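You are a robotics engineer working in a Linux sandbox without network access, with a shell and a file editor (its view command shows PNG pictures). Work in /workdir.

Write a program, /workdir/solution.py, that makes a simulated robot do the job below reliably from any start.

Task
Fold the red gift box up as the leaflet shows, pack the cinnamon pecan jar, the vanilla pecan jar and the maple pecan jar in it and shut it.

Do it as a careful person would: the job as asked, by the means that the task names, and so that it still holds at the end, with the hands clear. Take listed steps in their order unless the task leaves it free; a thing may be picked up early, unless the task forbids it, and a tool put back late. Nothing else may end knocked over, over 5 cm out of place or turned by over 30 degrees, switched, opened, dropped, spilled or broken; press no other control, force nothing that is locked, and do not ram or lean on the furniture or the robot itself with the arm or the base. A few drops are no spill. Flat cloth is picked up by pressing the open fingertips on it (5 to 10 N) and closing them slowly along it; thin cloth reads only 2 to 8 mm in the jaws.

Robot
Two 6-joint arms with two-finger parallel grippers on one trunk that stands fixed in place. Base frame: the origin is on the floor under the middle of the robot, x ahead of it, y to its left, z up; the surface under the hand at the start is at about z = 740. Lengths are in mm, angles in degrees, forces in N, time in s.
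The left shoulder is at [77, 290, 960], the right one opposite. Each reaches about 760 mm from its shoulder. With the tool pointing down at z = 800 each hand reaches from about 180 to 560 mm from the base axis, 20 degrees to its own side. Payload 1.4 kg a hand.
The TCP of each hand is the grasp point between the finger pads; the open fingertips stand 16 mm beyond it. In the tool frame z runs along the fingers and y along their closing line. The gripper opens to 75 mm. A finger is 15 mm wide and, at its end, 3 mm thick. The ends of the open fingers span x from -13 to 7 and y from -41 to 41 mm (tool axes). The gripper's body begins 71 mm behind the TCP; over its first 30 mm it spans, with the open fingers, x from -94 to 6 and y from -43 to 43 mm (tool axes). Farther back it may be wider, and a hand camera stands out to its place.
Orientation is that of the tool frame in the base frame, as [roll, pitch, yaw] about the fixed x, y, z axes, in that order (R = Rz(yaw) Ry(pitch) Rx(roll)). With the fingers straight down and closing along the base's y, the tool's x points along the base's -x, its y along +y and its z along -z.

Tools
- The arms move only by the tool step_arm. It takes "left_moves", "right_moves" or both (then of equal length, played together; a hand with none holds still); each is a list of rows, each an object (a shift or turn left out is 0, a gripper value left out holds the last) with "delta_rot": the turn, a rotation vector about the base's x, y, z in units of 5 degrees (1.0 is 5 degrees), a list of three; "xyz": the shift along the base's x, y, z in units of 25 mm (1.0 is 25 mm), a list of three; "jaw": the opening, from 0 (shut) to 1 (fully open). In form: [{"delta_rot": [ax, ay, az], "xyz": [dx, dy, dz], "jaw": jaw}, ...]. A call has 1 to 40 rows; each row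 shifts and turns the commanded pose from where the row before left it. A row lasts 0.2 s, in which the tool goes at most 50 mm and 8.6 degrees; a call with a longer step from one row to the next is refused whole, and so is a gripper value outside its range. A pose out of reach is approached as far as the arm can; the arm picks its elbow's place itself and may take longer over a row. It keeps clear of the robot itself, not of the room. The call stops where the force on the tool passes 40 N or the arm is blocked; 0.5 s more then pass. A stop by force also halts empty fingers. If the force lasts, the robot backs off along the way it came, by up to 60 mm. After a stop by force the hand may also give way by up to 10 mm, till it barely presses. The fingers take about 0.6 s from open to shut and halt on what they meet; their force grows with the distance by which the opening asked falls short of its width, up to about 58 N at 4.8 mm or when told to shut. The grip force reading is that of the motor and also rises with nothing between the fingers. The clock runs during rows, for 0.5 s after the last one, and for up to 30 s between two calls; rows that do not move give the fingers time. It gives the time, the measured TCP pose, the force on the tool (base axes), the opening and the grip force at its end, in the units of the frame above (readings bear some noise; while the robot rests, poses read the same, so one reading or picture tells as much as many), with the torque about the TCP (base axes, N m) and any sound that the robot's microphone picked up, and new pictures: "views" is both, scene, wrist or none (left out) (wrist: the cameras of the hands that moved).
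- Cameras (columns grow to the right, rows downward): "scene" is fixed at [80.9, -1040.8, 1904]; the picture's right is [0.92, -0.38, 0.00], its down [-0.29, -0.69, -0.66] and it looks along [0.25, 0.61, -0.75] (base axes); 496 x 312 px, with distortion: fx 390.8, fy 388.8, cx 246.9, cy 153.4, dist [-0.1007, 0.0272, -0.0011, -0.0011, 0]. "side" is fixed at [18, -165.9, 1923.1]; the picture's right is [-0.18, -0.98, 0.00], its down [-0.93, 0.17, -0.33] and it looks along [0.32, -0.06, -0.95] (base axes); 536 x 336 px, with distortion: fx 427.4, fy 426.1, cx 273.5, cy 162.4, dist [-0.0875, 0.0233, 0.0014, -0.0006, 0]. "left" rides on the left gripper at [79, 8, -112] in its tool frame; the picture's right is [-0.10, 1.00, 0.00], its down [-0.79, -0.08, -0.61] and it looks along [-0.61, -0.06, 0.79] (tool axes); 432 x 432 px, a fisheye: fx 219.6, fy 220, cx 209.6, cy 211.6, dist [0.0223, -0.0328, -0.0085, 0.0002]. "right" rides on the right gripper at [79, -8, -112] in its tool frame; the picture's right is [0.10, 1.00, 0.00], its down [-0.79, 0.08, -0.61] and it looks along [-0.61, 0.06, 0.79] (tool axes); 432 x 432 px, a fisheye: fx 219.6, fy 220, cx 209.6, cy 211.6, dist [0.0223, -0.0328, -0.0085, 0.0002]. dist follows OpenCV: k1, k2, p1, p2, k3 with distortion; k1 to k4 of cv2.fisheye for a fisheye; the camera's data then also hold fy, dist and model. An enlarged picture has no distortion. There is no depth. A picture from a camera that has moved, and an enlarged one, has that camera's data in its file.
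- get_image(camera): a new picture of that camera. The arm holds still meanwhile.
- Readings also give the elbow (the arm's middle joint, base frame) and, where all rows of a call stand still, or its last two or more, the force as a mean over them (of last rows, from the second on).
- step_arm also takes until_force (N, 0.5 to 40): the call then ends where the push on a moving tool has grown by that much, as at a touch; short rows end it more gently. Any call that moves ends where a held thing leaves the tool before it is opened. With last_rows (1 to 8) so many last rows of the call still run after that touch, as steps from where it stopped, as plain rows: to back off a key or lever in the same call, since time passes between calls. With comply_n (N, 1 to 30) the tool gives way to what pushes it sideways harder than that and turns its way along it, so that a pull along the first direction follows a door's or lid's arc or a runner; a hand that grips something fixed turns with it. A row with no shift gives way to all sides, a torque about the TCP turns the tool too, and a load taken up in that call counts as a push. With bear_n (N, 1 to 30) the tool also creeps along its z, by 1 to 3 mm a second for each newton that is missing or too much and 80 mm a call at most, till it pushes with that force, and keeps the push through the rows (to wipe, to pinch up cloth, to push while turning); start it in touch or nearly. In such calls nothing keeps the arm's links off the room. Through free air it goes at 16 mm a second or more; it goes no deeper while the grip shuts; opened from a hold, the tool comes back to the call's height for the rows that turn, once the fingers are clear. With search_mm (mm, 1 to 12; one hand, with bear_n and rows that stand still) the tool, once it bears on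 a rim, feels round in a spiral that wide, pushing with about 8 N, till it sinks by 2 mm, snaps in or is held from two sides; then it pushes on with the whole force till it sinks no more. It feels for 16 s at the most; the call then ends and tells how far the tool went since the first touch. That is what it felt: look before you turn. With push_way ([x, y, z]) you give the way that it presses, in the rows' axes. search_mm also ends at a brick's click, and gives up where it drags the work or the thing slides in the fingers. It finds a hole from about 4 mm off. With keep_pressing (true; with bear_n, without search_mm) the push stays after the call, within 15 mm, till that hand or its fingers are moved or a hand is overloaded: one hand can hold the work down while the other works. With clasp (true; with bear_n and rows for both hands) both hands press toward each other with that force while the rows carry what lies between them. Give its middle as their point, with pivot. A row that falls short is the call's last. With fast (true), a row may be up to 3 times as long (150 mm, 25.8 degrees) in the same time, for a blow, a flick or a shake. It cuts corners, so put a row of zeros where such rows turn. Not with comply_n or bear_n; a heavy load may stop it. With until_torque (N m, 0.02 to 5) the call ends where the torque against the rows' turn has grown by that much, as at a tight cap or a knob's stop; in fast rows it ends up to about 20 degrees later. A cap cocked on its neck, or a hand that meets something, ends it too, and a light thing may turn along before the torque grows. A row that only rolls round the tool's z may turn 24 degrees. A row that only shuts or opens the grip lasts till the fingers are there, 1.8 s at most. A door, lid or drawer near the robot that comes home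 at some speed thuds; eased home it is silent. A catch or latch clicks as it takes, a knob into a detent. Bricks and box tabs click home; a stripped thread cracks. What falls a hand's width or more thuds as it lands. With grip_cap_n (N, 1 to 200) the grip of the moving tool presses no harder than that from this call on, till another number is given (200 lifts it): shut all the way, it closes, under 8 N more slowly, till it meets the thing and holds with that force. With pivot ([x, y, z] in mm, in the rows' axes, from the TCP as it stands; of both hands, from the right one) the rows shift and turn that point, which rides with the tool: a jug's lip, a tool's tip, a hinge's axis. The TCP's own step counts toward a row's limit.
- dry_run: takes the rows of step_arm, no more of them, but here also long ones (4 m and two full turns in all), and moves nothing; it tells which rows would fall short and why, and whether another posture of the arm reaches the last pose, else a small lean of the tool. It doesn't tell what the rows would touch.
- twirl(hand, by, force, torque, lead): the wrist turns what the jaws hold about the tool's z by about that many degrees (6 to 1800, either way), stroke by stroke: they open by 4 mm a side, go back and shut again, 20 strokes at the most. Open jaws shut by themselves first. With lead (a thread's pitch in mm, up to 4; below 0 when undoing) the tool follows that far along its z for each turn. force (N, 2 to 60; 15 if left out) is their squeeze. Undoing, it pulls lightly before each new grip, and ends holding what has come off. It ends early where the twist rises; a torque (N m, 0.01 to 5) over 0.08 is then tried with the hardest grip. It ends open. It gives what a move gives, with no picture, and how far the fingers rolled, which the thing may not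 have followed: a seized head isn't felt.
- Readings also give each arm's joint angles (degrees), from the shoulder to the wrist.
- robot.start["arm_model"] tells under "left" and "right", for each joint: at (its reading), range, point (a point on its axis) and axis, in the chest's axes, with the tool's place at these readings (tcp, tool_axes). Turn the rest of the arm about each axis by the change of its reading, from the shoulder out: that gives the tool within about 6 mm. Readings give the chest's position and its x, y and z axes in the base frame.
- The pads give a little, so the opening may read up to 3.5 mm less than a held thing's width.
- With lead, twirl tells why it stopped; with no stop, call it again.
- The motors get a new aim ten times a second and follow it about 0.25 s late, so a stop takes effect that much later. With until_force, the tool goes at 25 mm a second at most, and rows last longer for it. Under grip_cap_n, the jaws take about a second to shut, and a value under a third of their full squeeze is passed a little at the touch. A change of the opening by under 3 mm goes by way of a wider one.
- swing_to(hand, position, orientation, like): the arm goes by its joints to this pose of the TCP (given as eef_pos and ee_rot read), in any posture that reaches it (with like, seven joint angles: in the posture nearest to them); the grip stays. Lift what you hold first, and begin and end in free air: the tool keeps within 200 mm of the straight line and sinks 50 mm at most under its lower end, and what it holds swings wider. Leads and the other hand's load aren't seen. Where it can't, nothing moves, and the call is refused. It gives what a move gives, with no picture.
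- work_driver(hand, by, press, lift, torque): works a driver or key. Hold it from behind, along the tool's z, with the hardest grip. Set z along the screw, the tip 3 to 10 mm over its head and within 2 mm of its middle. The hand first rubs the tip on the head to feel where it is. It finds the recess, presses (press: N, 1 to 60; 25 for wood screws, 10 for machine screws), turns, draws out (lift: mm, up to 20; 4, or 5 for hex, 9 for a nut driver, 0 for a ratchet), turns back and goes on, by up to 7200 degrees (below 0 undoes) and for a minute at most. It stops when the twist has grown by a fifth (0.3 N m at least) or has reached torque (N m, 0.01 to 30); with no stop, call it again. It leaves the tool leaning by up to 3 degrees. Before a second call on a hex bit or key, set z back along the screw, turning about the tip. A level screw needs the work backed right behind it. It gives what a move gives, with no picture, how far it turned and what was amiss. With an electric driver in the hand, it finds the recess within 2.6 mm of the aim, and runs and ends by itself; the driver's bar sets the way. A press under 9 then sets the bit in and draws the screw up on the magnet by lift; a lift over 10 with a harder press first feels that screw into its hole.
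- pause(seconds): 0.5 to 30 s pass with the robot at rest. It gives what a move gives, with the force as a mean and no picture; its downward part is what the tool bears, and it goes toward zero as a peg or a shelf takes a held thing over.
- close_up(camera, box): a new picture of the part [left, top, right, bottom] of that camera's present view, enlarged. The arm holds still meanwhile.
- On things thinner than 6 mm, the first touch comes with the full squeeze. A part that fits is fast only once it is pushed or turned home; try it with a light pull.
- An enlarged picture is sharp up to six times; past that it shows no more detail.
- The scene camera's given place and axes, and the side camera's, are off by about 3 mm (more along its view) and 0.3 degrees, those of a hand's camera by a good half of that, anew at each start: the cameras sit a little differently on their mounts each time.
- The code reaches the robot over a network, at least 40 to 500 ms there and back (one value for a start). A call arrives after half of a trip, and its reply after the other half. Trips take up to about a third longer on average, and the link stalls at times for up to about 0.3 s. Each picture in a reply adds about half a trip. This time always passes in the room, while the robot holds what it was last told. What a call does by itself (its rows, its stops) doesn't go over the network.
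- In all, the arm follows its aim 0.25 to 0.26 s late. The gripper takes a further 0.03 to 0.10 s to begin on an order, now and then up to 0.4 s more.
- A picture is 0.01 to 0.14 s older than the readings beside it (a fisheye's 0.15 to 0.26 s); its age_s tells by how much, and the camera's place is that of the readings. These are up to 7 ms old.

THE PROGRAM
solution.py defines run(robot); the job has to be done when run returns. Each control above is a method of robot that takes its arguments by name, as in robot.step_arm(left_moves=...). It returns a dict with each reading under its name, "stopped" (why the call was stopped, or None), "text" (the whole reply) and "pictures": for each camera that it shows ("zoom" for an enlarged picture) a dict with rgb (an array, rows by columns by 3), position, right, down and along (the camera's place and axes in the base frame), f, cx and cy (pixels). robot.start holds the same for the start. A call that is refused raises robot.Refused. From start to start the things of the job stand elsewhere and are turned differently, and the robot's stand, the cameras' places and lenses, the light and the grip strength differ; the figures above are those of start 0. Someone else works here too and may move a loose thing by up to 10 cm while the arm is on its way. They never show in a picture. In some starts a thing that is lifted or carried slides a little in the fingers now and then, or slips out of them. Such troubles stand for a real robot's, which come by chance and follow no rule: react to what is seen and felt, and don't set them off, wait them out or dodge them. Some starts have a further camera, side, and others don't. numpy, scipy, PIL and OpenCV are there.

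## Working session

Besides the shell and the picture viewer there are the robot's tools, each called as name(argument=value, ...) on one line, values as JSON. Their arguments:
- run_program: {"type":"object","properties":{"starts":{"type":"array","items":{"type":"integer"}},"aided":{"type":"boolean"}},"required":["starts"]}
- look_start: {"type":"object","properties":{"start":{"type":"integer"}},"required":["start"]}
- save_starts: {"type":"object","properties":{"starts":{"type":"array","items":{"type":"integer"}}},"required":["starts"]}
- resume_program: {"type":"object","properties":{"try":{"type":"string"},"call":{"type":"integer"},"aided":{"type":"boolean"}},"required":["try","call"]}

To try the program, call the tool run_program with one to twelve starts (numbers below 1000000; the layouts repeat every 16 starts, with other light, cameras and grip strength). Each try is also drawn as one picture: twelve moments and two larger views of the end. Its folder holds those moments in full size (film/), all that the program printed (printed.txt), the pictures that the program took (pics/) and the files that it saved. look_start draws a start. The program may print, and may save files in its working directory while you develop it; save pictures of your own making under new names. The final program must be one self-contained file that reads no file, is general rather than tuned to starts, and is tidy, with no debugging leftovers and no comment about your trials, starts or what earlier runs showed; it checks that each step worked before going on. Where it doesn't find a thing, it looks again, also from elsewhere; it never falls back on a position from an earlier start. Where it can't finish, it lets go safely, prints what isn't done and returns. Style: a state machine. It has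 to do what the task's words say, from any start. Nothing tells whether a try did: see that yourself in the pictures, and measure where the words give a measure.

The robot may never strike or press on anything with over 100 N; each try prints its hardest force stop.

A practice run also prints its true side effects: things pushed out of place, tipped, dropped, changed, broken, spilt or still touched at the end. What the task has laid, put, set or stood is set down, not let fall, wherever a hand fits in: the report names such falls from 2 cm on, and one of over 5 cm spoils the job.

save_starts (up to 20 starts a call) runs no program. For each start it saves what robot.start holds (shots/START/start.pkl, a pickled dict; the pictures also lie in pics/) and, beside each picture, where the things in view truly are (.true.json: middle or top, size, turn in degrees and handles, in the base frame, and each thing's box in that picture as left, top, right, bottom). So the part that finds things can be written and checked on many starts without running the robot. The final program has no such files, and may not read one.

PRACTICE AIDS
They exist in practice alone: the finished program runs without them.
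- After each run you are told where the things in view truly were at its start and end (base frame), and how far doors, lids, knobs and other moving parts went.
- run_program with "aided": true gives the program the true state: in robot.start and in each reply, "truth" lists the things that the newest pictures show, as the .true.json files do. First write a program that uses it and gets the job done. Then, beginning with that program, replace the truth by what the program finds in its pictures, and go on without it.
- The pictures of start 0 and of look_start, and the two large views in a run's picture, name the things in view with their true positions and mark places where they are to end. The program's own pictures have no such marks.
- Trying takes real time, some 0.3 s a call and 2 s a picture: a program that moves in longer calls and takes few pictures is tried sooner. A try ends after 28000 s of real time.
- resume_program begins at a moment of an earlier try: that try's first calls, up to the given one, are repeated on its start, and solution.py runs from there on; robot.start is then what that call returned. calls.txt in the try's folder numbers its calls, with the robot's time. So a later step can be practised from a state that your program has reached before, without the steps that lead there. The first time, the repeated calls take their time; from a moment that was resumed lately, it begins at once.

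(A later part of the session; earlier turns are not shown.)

View /workdir/tmp/all_side.png

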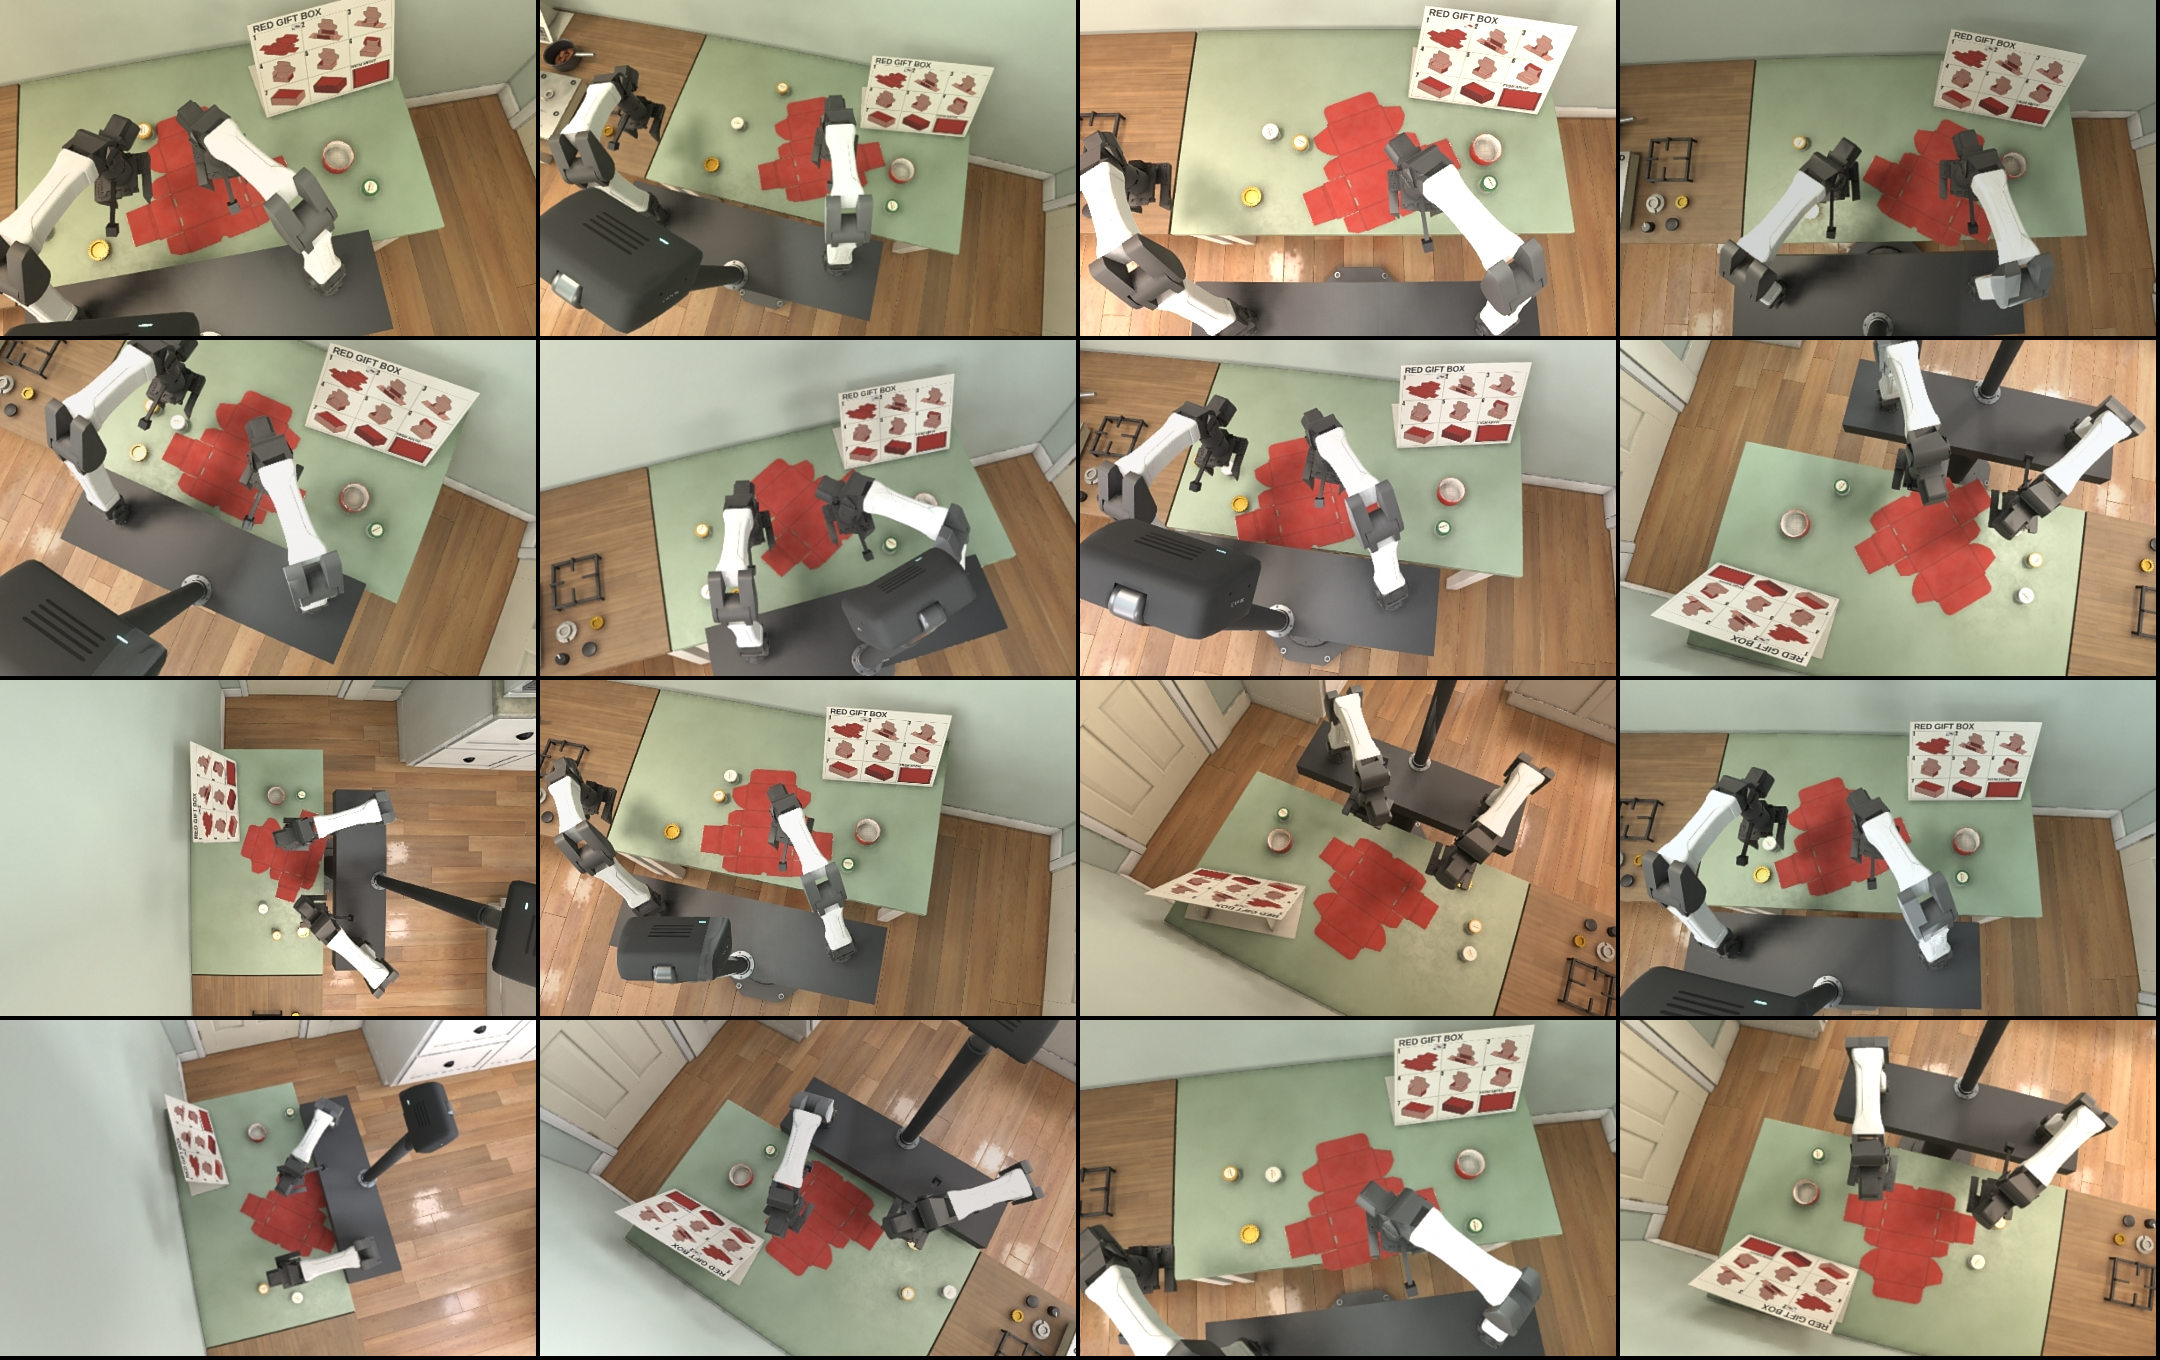

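View /workdir/tmp/all_scene.png

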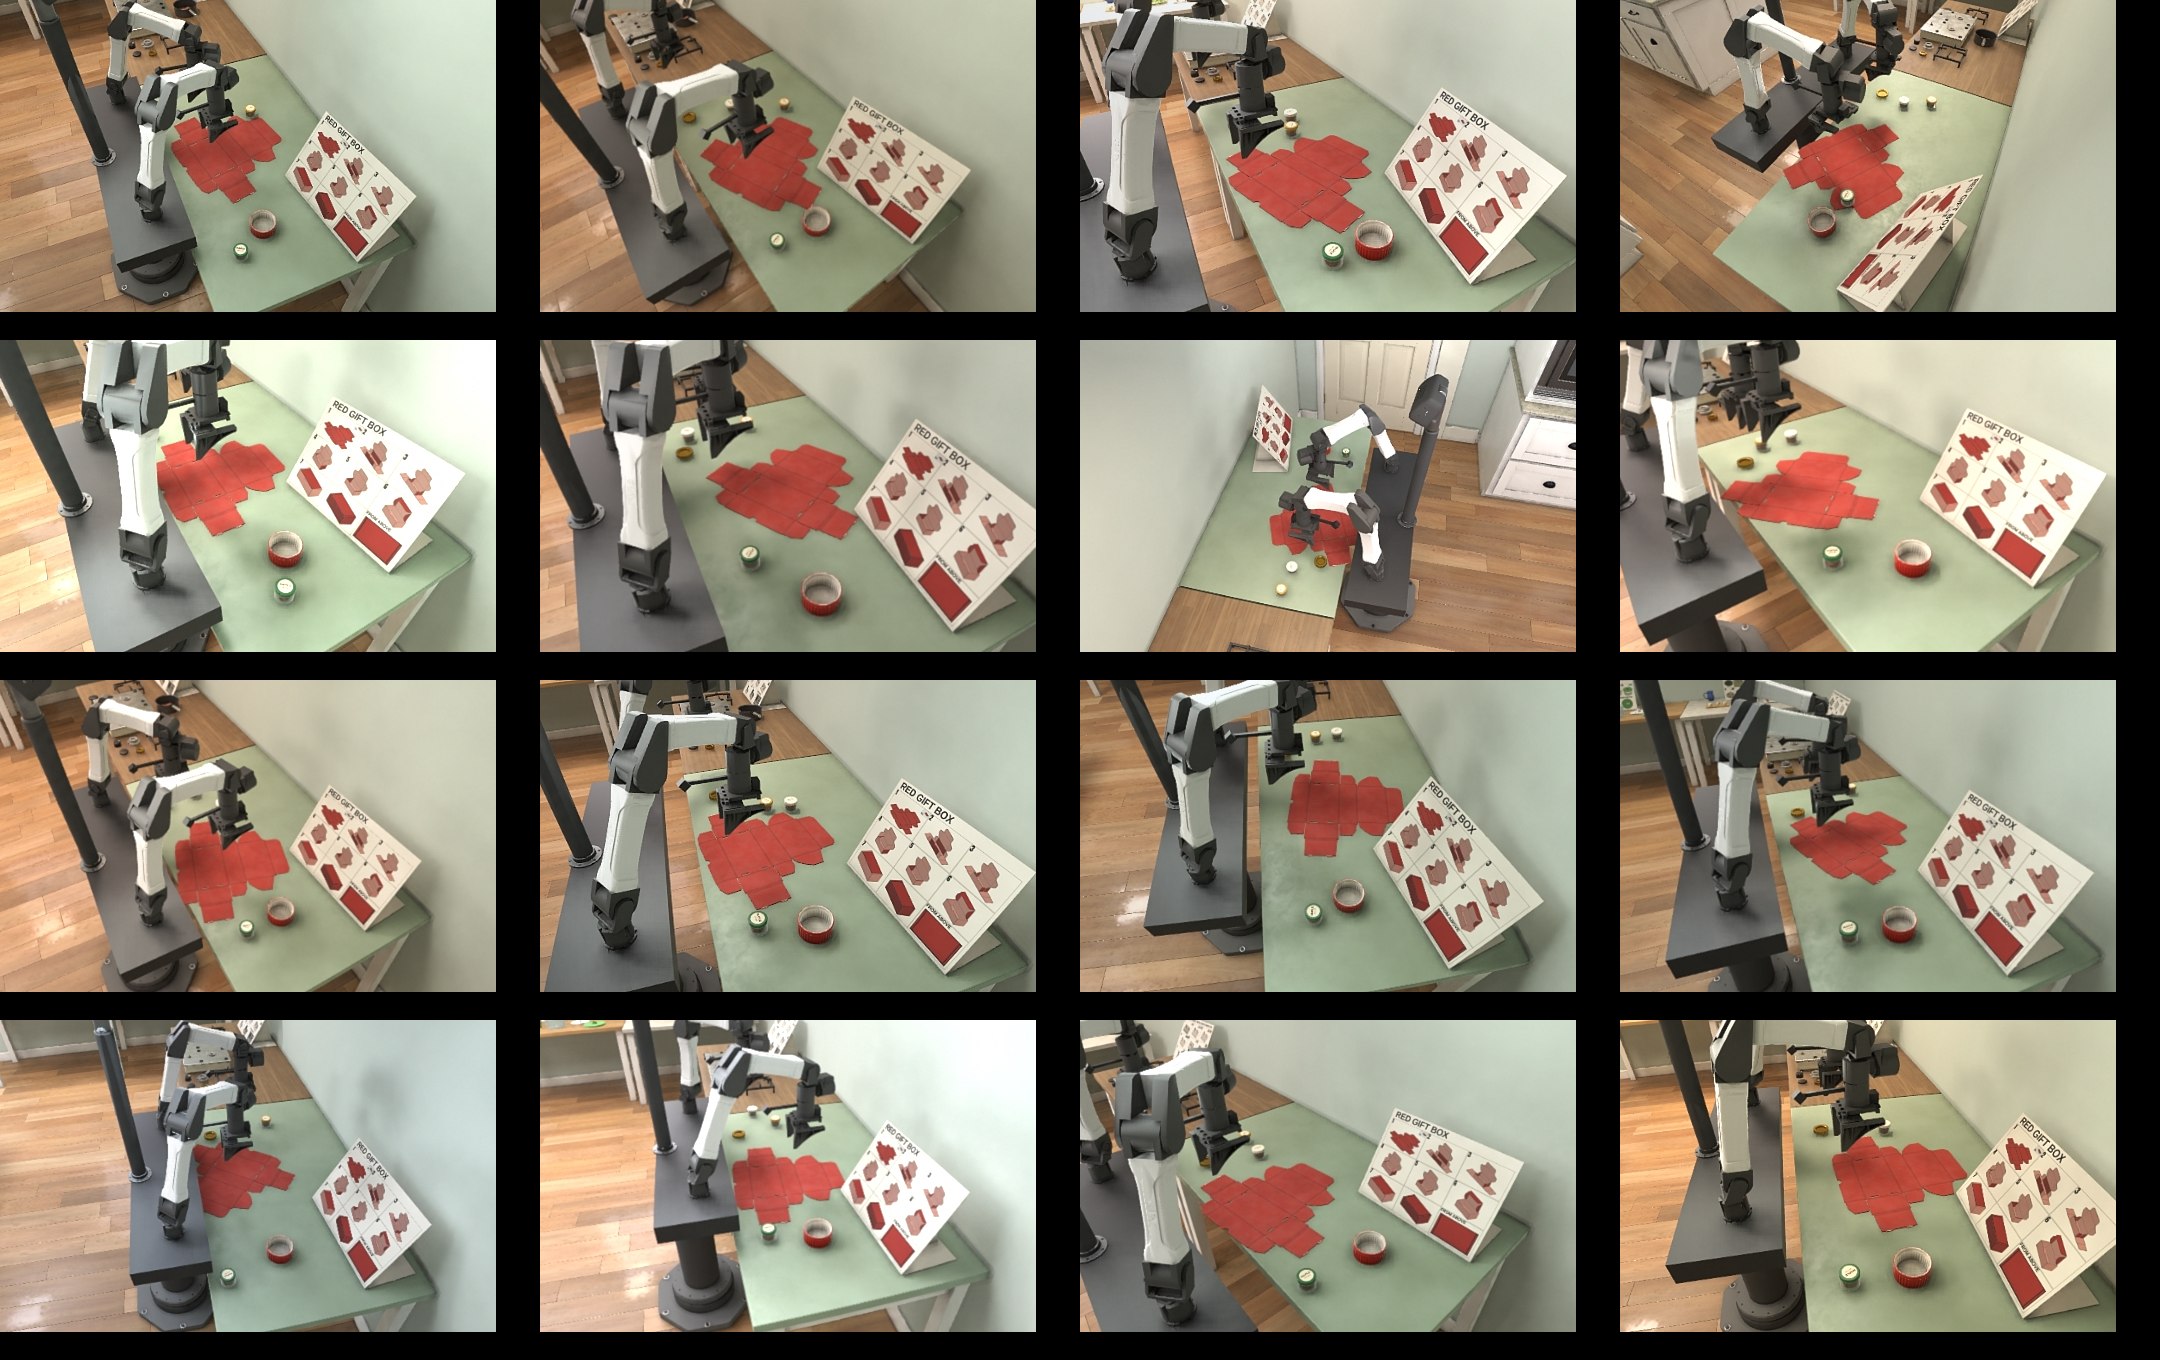

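```bash
cd /workdir; cat > solution.py <<'EOF'
import numpy as np, json, pickle
from PIL import Image
def run(robot):
    def save(r,n):
        p=r['pictures']['zoom']; print(n,p['rgb'].shape,{k:v for k,v in p.items() if k!='rgb'}, r.get('time'))
        Image.fromarray(p['rgb']).save(n+'.png'); pickle.dump(r,open(n+'.pkl','wb'))
    r=robot.step_arm(right_moves=[{'xyz':[-0.1,-1.5,0.3]}]*10)
    print(r['text'])
    save(robot.close_up(camera='side',box=[325,0,500,120]),'leaf')
    save(robot.close_up(camera='side',box=[330,0,420,60]),'leaf1')
    save(robot.close_up(camera='side',box=[410,10,500,70]),'leaf2')
    save(robot.close_up(camera='side',box=[325,50,415,110]),'leaf3')
    save(robot.close_up(camera='side',box=[400,60,490,120]),'leaf4')
    r=robot.close_up(camera='side',box=[215,85,390,240]);save(r,'blank')
    for t in r['truth']: print(t)
    save(robot.close_up(camera='side',box=[220,160,310,235]),'blank1')
    save(robot.close_up(camera='side',box=[230,85,330,165]),'blank2')
    save(robot.close_up(camera='scene',box=[135,125,300,240]),'blank3')
    save(robot.close_up(camera='scene',box=[205,185,290,240]),'blank4')
EOF
```

```text
(no output)
```

run_program(starts=[2], aided=true)

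```text
start 2: the program ran to its end; ended at 6 s after 11 calls; force stops 0; side effects: none; picture: runs/002_start2/film.png
truly, at the start (base frame, mm): red gift box middle [456.0, -58.0, 741.0], turned -68.0 degrees; cinnamon pecan jar middle [566.0, 189.0, 761.0], turned -119.0 degrees; red gift box inside top [459.0, -57.0, 743.0], turned -68.0 degrees; vanilla pecan jar middle [601.0, 280.0, 761.0], turned 19.0 degrees; maple pecan jar middle [438.0, -367.0, 761.0], turned -153.0 degrees; red gift box front wall middle [373.0, -91.0, 741.0], turned to 0.0 degrees (shut 90.0, open 0.0); red gift box right front ear middle [420.0, -207.0, 741.0], turned to -0.0 degrees (shut 90.0, open 0.0); red gift box left front ear middle [328.0, 26.0, 741.0], turned to -0.0 degrees (shut 90.0, open 0.0); large flame ring middle [405.0, 330.0, 749.0], turned -81.0 degrees; red gift box right outer wall middle [506.0, -185.0, 741.0], turned to -0.0 degrees (shut 90.0, open 0.0); red gift box left outer wall middle [406.0, 68.0, 741.0], turned to -0.0 degrees (shut 90.0, open 0.0); red gift box right wall top middle [519.0, -218.0, 741.0], turned to 0.0 degrees (shut 90.0, open 0.0); red gift box left wall top middle [392.0, 102.0, 741.0], turned to 0.0 degrees (shut 90.0, open 0.0); red gift box back wall middle [539.0, -26.0, 741.0], turned to -0.0 degrees (shut 90.0, open 0.0); red gift box right inner wall middle [532.0, -251.0, 741.0], turned to 0.0 degrees (shut 90.0, open 0.0); red gift box left inner wall middle [380.0, 134.0, 741.0], turned to 0.0 degrees (shut 90.0, open 0.0)
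truly, at the end (base frame, mm): red gift box middle [456.0, -58.0, 741.0], turned -68.0 degrees; cinnamon pecan jar middle [566.0, 189.0, 761.0], turned -119.0 degrees; red gift box inside top [459.0, -57.0, 743.0], turned -68.0 degrees; vanilla pecan jar middle [601.0, 280.0, 761.0], turned 19.0 degrees; maple pecan jar middle [438.0, -367.0, 761.0], turned -153.0 degrees; large flame ring middle [405.0, 330.0, 749.0], turned -81.0 degrees; small flame ring middle [440.0, 793.0, 749.0], turned -90.0 degrees; small burner cap middle [363.0, 825.0, 747.0], turned -90.0 degrees; ramekin middle [545.0, -370.0, 763.0], turned -86.0 degrees; red gift box right front ear middle [420.0, -207.0, 741.0], turned to -0.0 degrees (shut 90.0, open 0.0); red gift box right inner wall middle [532.0, -251.0, 741.0], turned to 0.0 degrees (shut 90.0, open 0.0); red gift box left inner wall middle [380.0, 134.0, 741.0], turned to 0.0 degrees (shut 90.0, open 0.0); small burner base middle [438.0, 897.0, 753.0], turned -76.0 degrees; red gift box right wall top middle [519.0, -218.0, 741.0], turned to 0.0 degrees (shut 90.0, open 0.0)
truly, parts that move: red gift box front wall turns from 90 (shut) to 0 (open) degrees: 0 at the start, 0 to 0 on the way, 0 at the end; red gift box right front ear turns from 90 (shut) to 0 (open) degrees: -0 at the start, -0 to -0 on the way, -0 at the end; red gift box left front ear turns from 90 (shut) to 0 (open) degrees: -0 at the start, -0 to -0 on the way, -0 at the end; red gift box right outer wall turns from 90 (shut) to 0 (open) degrees: -0 at the start, -0 to -0 on the way, -0 at the end; red gift box left outer wall turns from 90 (shut) to 0 (open) degrees: -0 at the start, -0 to -0 on the way, -0 at the end; red gift box right wall top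 turns from 90 (shut) to 0 (open) degrees: 0 at the start, 0 to 0 on the way, 0 at the end; red gift box left wall top turns from 90 (shut) to 0 (open) degrees: 0 at the start, 0 to 0 on the way, 0 at the end; red gift box back wall turns from 90 (shut) to 0 (open) degrees: -0 at the start, -0 to -0 on the way, -0 at the end
 'centre': [440.0, 793.0, 749.0], 'size': [44.0, 44.0, 18.0], 'yaw': -90.0, 'tilt': 0, 'foot_top_z': [740.0, 758.0]}
{'name': 'small burner cap', 'centre': [363.0, 825.0, 747.0], 'size': [46.0, 46.0, 15.0], 'yaw': -90.0, 'tilt': 0, 'foot_top_z': [740.0, 755.0]}
{'name': 'ramekin', 'centre': [545.0, -370.0, 763.0], 'size': [90.0, 88.0, 46.0], 'yaw': -86.0, 'tilt': 0, 'foot_top_z': [740.0, 786.0]}
{'name': 'red gift box right front ear', 'centre': [420.0, -207.0, 741.0], 'handles': [[431.0, -223.0, 741.0]], 'moves': 'turns', 'axis': [-0.93, -0.37, 0.0], 'pivot': [409.0, -184.0, 741.0], 'now': -0.0, 'shut_open': [90.0, 0.0]}
{'name': 'red gift box right inner wall', 'centre': [532.0, -251.0, 741.0], 'handles': [[541.0, -273.0, 741.0]], 'moves': 'turns', 'axis': [-0.93, -0.37, 0.0], 'pivot': [520.0, -221.0, 741.0], 'now': 0.0, 'shut_open': [90.0, 0.0]}
{'name': 'red gift box left inner wall', 'centre': [380.0, 134.0, 741.0], 'handles': [[371.0, 157.0, 741.0]], 'moves': 'turns', 'axis': [0.93, 0.37, 0.0], 'pivot': [391.0, 105.0, 741.0], 'now': 0.0, 'shut_open': [90.0, 0.0]}
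{'name': 'small burner base', 'centre': [438.0, 897.0, 753.0], 'size': [67.0, 68.0, 26.0], 'yaw': -76.0, 'tilt': 0, 'foot_top_z': [740.0, 766.0]}
{'name': 'red gift box right wall top', 'centre': [519.0, -218.0, 741.0], 'moves': 'turns', 'axis': [-0.93, -0.37, 0.0], 'pivot': [518.0, -215.0, 741.0], 'now': 0.0, 'shut_open': [90.0, 0.0]}
blank1 (332, 536, 3) {'position': array([ 173. ,   32.9, 1885.1]), 'right': array([-9.e-04, -1.e+00,  0.e+00]), 'down': array([-9.584e-01,  9.000e-04, -2.853e-01]), 'along': array([ 2.853e-01, -3.000e-04, -9.584e-01]), 'f': 1720.5, 'cx': 305.5, 'cy': 10.5, 'age_s': 0.098} None
blank2 (332, 536, 3) {'position': array([ 173. ,   32.9, 1885.1]), 'right': array([-9.e-04, -1.e+00,  0.e+00]), 'down': array([-9.584e-01,  9.000e-04, -2.853e-01]), 'along': array([ 2.853e-01, -3.000e-04, -9.584e-01]), 'f': 1608.5, 'cx': 240.8, 'cy': 321.1, 'age_s': 0.099} None
blank3 (312, 496, 3) {'position': array([ 192.1, -833.4, 1406.1]), 'right': array([ 0.8957, -0.4447,  0.    ]), 'down': array([-0.2517, -0.507 , -0.8244]), 'along': array([ 0.3666,  0.7384, -0.566 ]), 'f': 956.3, 'cx': 327.5, 'cy': 76.4, 'age_s': 0.1} None
blank4 (312, 496, 3) {'position': array([ 192.1, -833.4, 1406.1]), 'right': array([ 0.8957, -0.4447,  0.    ]), 'down': array([-0.2517, -0.507 , -0.8244]), 'along': array([ 0.3666,  0.7384, -0.566 ]), 'f': 2004.4, 'cx': 244.5, 'cy': -177.4, 'age_s': 0.104} None
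```

```bash
cd /workdir/runs/002_start2; ls . pics; head -c 2500 printed.txt; python3 -c "
from PIL import Image
im=Image.new('RGB',(1072,672))
for i in range(4): im.paste(Image.open('leaf%d.png'%(i+1)),(536*(i%2),336*(i//2)))
im.resize((1608,1008),Image.LANCZOS).save('../../tmp/a.png')
im=Image.new('RGB',(1072,672))
for i in range(4): im.paste(Image.open('blank%d.png'%(i+1)),(536*(i%2),336*(i//2)))
im.resize((1608,1008),Image.LANCZOS).save('../../tmp/b.png')
"
```

```text
.:
blank.pkl
blank.png
blank1.pkl
blank1.png
blank2.pkl
blank2.png
blank3.pkl
blank3.png
blank4.pkl
blank4.png
calls.txt
film
film.png
leaf.pkl
leaf.png
leaf1.pkl
leaf1.png
leaf2.pkl
leaf2.png
leaf3.pkl
leaf3.png
leaf4.pkl
leaf4.png
pics
printed.txt
solution.py

pics:
000_left.json
000_left.png
000_right.json
000_right.png
000_scene.json
000_scene.png
000_side.json
000_side.png
002_zoom.json
002_zoom.png
003_zoom.json
003_zoom.png
004_zoom.json
004_zoom.png
005_zoom.json
005_zoom.png
006_zoom.json
006_zoom.png
007_zoom.json
007_zoom.png
008_zoom.json
008_zoom.png
009_zoom.json
009_zoom.png
010_zoom.json
010_zoom.png
012_zoom.json
012_zoom.png
time: 2.6
left_eef_pos: [333.0, 518.5, 952.4]
left_ee_rot: [179.4, 0.2, -179.7]
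left_force: [-0.1, -0.8, -0.6]
left_moment: [0.03, 0.0, 0.01]
left_opening: 75.1
left_gripper_force: 0.1
left_joint angles: [-34.4, 24.8, 0.0, 80.5, 74.2, 90.4, -34.1]
left_elbow: [166.7, 375.0, 1198.4]
right_eef_pos: [294.0, -485.7, 1026.1]
right_ee_rot: [-179.4, 0.7, 180.0]
right_force: [-2.6, 2.0, -2.1]
right_moment: [-0.05, -0.02, -0.06]
right_opening: 75.1
right_gripper_force: 0.0
right_joint angles: [-33.7, 13.9, 0.0, 78.3, 86.9, 90.1, -33.7]
right_elbow: [131.7, -346.0, 1217.5]
right joints allow a turn about the tool's z of: [160.0, -80.0]
chest position: [0.1, -0.3, 960.0]
chest axes: [[1.0, 0.0, 0.0], [0.0, 1.0, 0.0], [0.0, 0.0, 1.0]]
leaf (332, 536, 3) {'position': array([ 173. ,   32.9, 1885.1]), 'right': array([-9.e-04, -1.e+00,  0.e+00]), 'down': array([-9.584e-01,  9.000e-04, -2.853e-01]), 'along': array([ 2.853e-01, -3.000e-04, -9.584e-01]), 'f': 1015.5, 'cx': -106.4, 'cy': 442.5, 'age_s': 0.1} None
leaf1 (332, 536, 3) {'position': array([ 173. ,   32.9, 1885.1]), 'right': array([-9.e-04, -1.e+00,  0.e+00]), 'down': array([-9.584e-01,  9.000e-04, -2.853e-01]), 'along': array([ 2.853e-01, -3.000e-04, -9.584e-01]), 'f': 2024.0, 'cx': -269.5, 'cy': 867.7, 'age_s': 0.114} None
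leaf2 (332, 536, 3) {'position': array([ 173. ,   32.9, 1885.1]), 'right': array([-9.e-04, -1.e+00,  0.e+00]), 'down': array([-9.584e-01,  9.000e-04, -2.853e-01]), 'along': array([ 2.853e-01, -3.000e-04, -9.584e-01]), 'f': 1982.7, 'cx': -682.9, 'cy': 809.3, 'age_s': 0.102} None
leaf3 (332, 536, 3) {'position': array([ 173. ,   32.9, 1885.1]), 'right': array([-9.e-04, -1.e+00,  0.e+00]), 'down': array([-9.584e-01,  9.000e-04, -2.853e-01]), 'along': array([ 2.853e-01, -3.000e-04, -9.584e-01]), 'f': 2084.8, 'cx': -254.2, 'cy': 612.7, 'age_s': 0.116} None
leaf4 (332, 536, 3) {'position': array([ 173. ,   32.9, 1885.1]), 'right': array([-9.e-04, -1.e+00,  0.e+00]), 'down': array([-9.584e-01,  9.000e-04, -2.853e-01]), 'along': array([ 2.853e-01, -3.000e-04, -9.584e-01]), 'f': 2049.6, 'cx': -653.4, 'cy': 557.1, 'age_s': 0.097} None
blank (332, 536, 3) {'position': array([ 173. ,   32.9, 1885.1]), 'right': array([-9.e-04, -1.e+00,  0.e+00]), 'down': array([-9.584e-01,  9.000e-04, -2.853e-01]), 'along': array([ 2.853e-01, -3.000e-04, -9.584e-01]), 'f': 826.1, 'cx': 205.4, 'cy': 165.8, 'age_s': 0.098} None
{'name': 'red gift box', 'centre': [456.0, -58.0, 741.0], 'size': [206.0, 113.0, 3.0], 'yaw': -68.
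```

View /workdir/tmp/a.png

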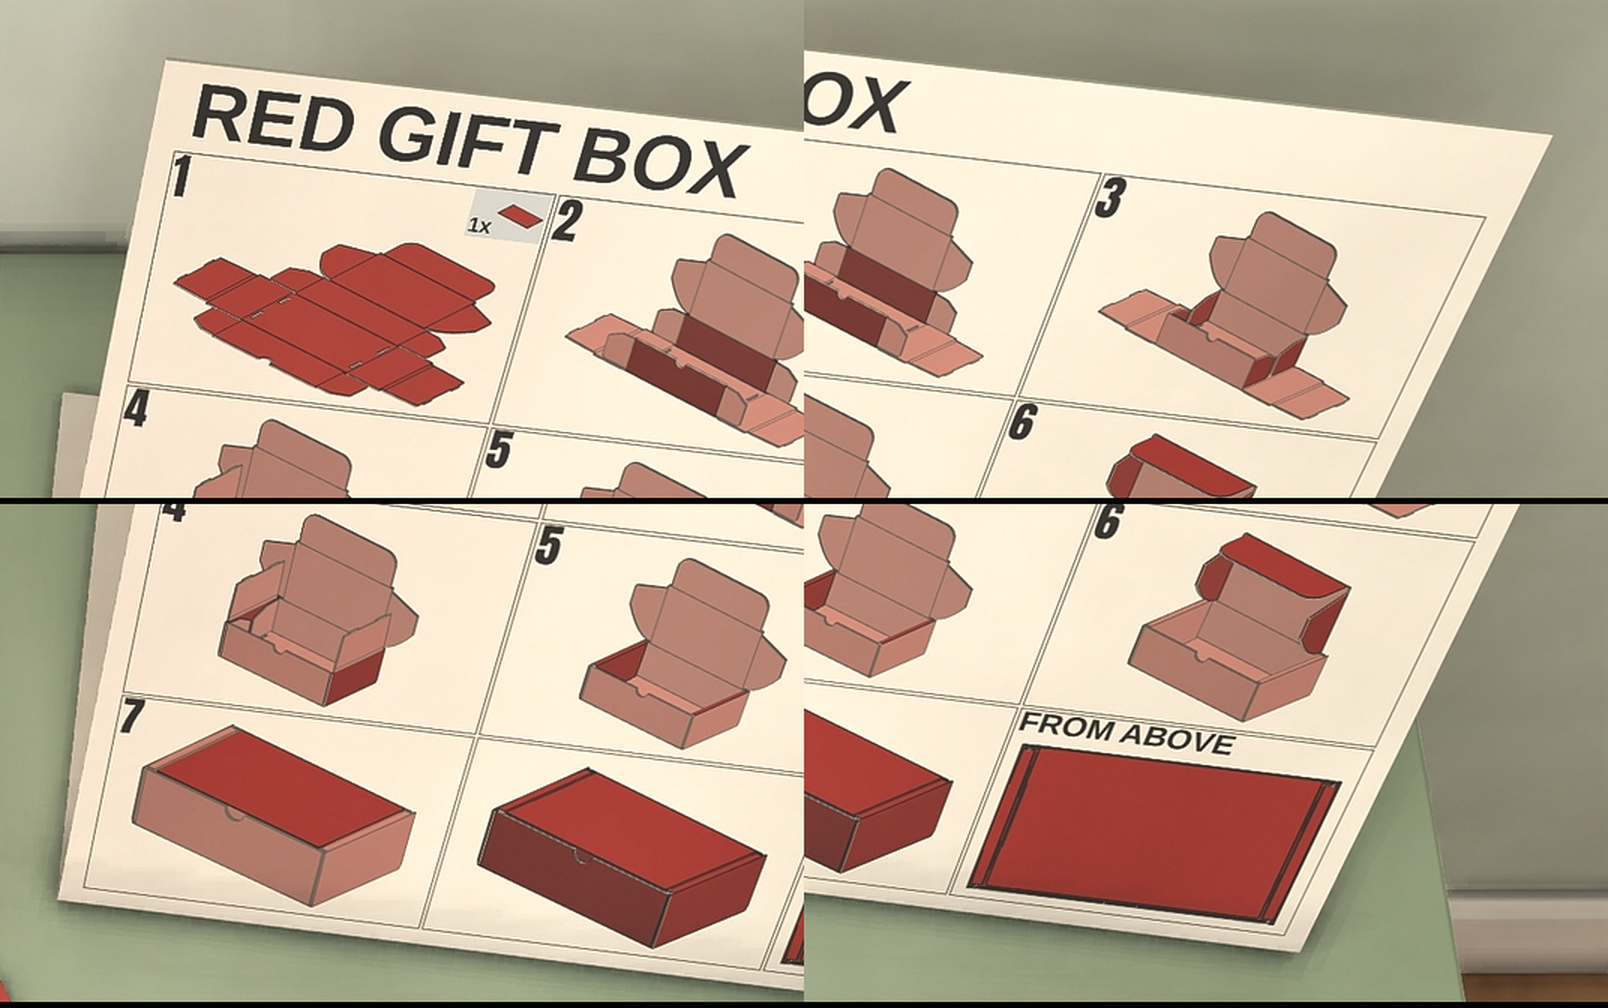

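View /workdir/tmp/b.png

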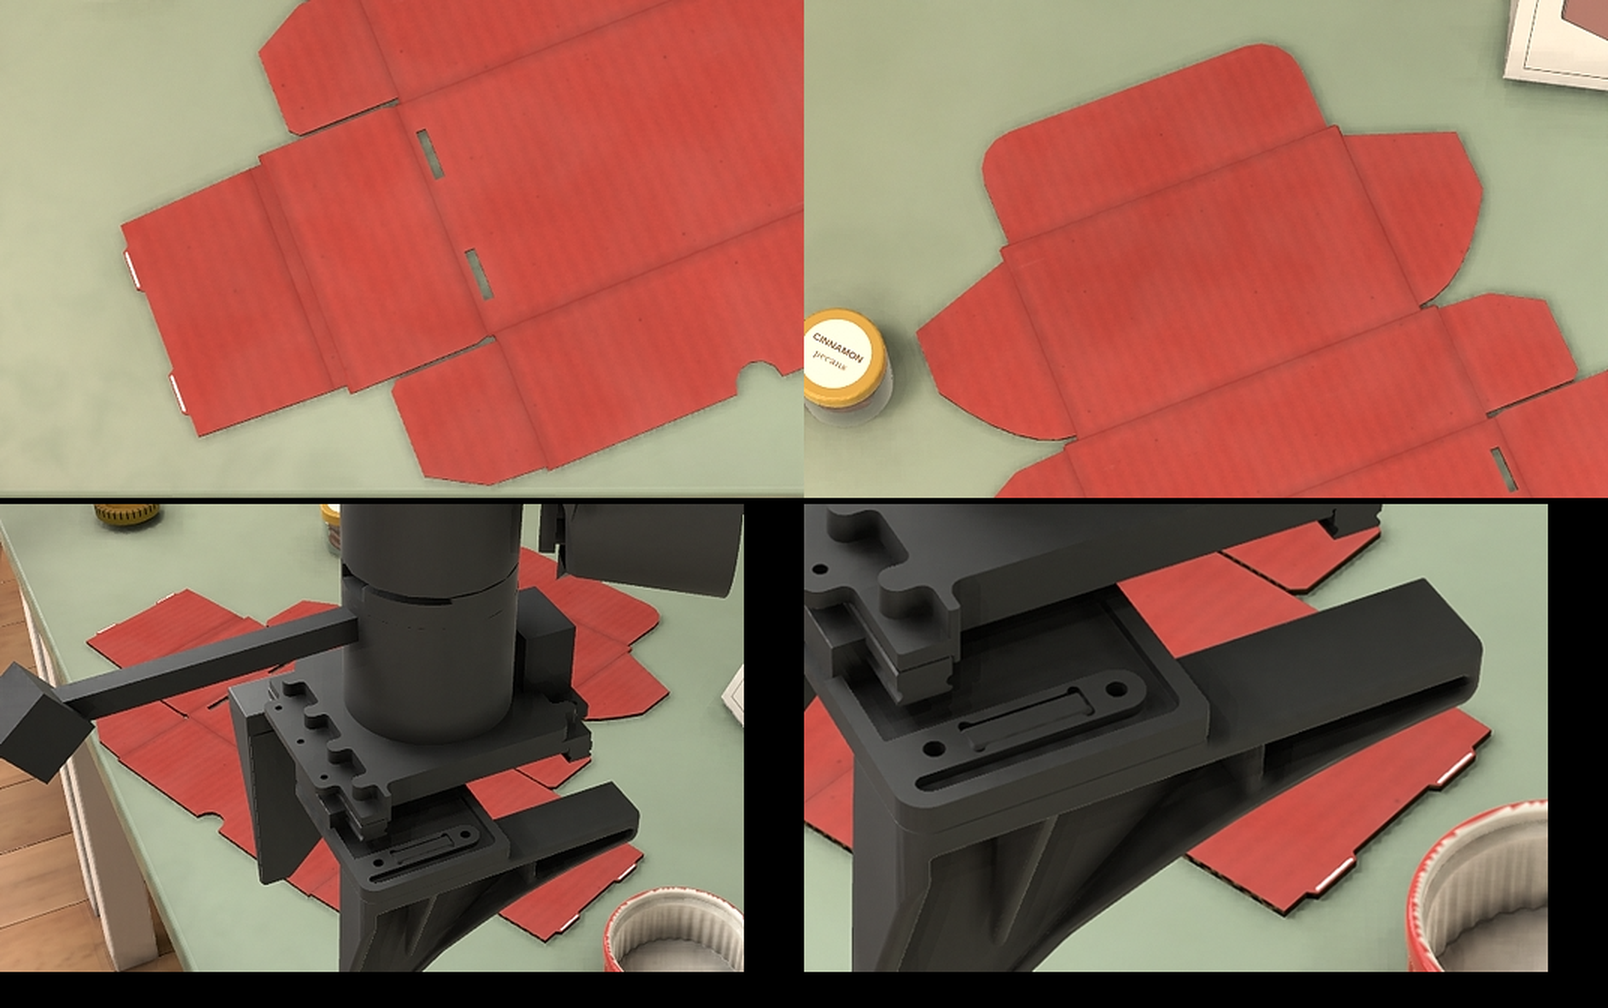

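```bash
cd /workdir
python3 - <<'EOF'
import json,glob,numpy as np
from collections import defaultdict
acc=defaultdict(list)
for s in range(16):
    T={}
    for f in glob.glob('shots/%d/pics/*.true.json'%s):
        for t in json.load(open(f))['things']: T[t['name']]=t
    b=T['red gift box']; c=np.array(b['centre']); a=np.radians(b['yaw']+90)
    R=np.array([[np.cos(a),np.sin(a),0],[-np.sin(a),np.cos(a),0],[0,0,1]])
    for n,t in T.items():
        if 'moves' in t:
            acc[n[13:]].append(np.r_[R@(np.array(t['pivot'])-c),R@(np.array(t['centre'])-c), R@(np.array(t.get('handles',[c])[0])-c)])
for n,v in sorted(acc.items()): print(n,len(v),np.round(np.mean(v,0),1)[[0,1,3,4,6,7]])
import pickle,cv2
a=np.radians(-68.4+90);c=np.array([456,-58.3,743])
S=3
u,v=np.meshgrid(np.arange(-250*S,250*S)/S,np.arange(-130*S,300*S)/S)
# box frame: X toward lid, Y left. image: cols = -Y, rows= -X
X=v[::-1];Y=-u
P=np.stack([c[0]+X*np.cos(a)-Y*np.sin(a),c[1]+X*np.sin(a)+Y*np.cos(a),0*X+743],-1)
out=None
for n in ['blank','blank1','blank2']:
    p=pickle.load(open('runs/002_start2/%s.pkl'%n,'rb'))['pictures']['zoom']
    d=P-p['position'];z=d@p['along']
    mx=(p['cx']+p['f']*(d@p['right'])/z).astype('f4');my=(p['cy']+p['f']*(d@p['down'])/z).astype('f4')
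    im=cv2.remap(p['rgb'],mx,my,cv2.INTER_CUBIC)
    if out is None: out=im
    else:
        m=(mx>2)&(my>2)&(mx<533)&(my<329); out[m]=im[m]
for x in range(-100,300,50): 
    r=int((300-x)*S)-1; out[r,::4]=255; cv2.putText(out,str(x),(0,r),0,0.6,(0,0,0),2)
for y in range(-200,250,50):
    cc=int((250-y)*S); out[::4,cc]=255; cv2.putText(out,str(y),(cc,20),0,0.6,(0,0,0),2)
cv2.imwrite('tmp/a.png',out[...,::-1])
EOF
python3 -c "import mujoco" ; python3 -c "import matplotlib"; python3 -c "import numba"; which gcc g++ cc
```

```text
back wall 11 [56.6 -0.1 89.4 -0.1  0.   0. ]
front wall 14 [-56.5   0.  -88.7  -0.2   0.    0. ]
left back ear 10 [ 89.8  99.9  87.5 124.9  83.7 144.5]
left front ear 13 [-89.7 100.1 -87.7 125.1 -83.8 144.5]
left inner wall 11 [-1.000e-01  1.751e+02  0.000e+00  2.071e+02 -1.000e-01  2.313e+02]
left lid wing 6 [174.8  91.9 176.6 116.  187.8 140. ]
left outer wall 13 [ -0.  103.3   0.  136.1   0.    0. ]
left wall top 13 [ 0.000e+00  1.682e+02 -1.000e-01  1.719e+02  0.000e+00  0.000e+00]
lid 3 [121.7  -0.6 176.8  -0.6   0.    0. ]
right back ear 10 [  89.8 -100.1   87.9 -125.    83.9 -144.3]
right front ear 16 [ -89.7  -99.9  -87.6 -124.9  -83.8 -144.4]
right inner wall 10 [-1.000e-01 -1.751e+02 -0.000e+00 -2.070e+02 -0.000e+00 -2.312e+02]
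right lid wing 4 [ 174.9  -92.2  176.7 -116.5  187.9 -140.5]
right outer wall 15 [  -0.  -103.1    0.  -136.     0.     0. ]
right wall top 13 [-1.000e-01 -1.682e+02  0.000e+00 -1.720e+02  0.000e+00  0.000e+00]
tuck flap 2 [231.6  -0.9 260.7  -0.7 281.6  -0.9]Traceback (most recent call last):
  File "<string>", line 1, in <module>
    import matplotlib
ModuleNotFoundError: No module named 'matplotlib'
Traceback (most recent call last):
  File "<string>", line 1, in <module>
    import numba
ModuleNotFoundError: No module named 'numba'
which: no gcc in (/usr/local/sbin:/usr/local/bin:/usr/sbin:/usr/bin:/sbin:/bin)
which: no g++ in (/usr/local/sbin:/usr/local/bin:/usr/sbin:/usr/bin:/sbin:/bin)
which: no cc in (/usr/local/sbin:/usr/local/bin:/usr/sbin:/usr/bin:/sbin:/bin)
```

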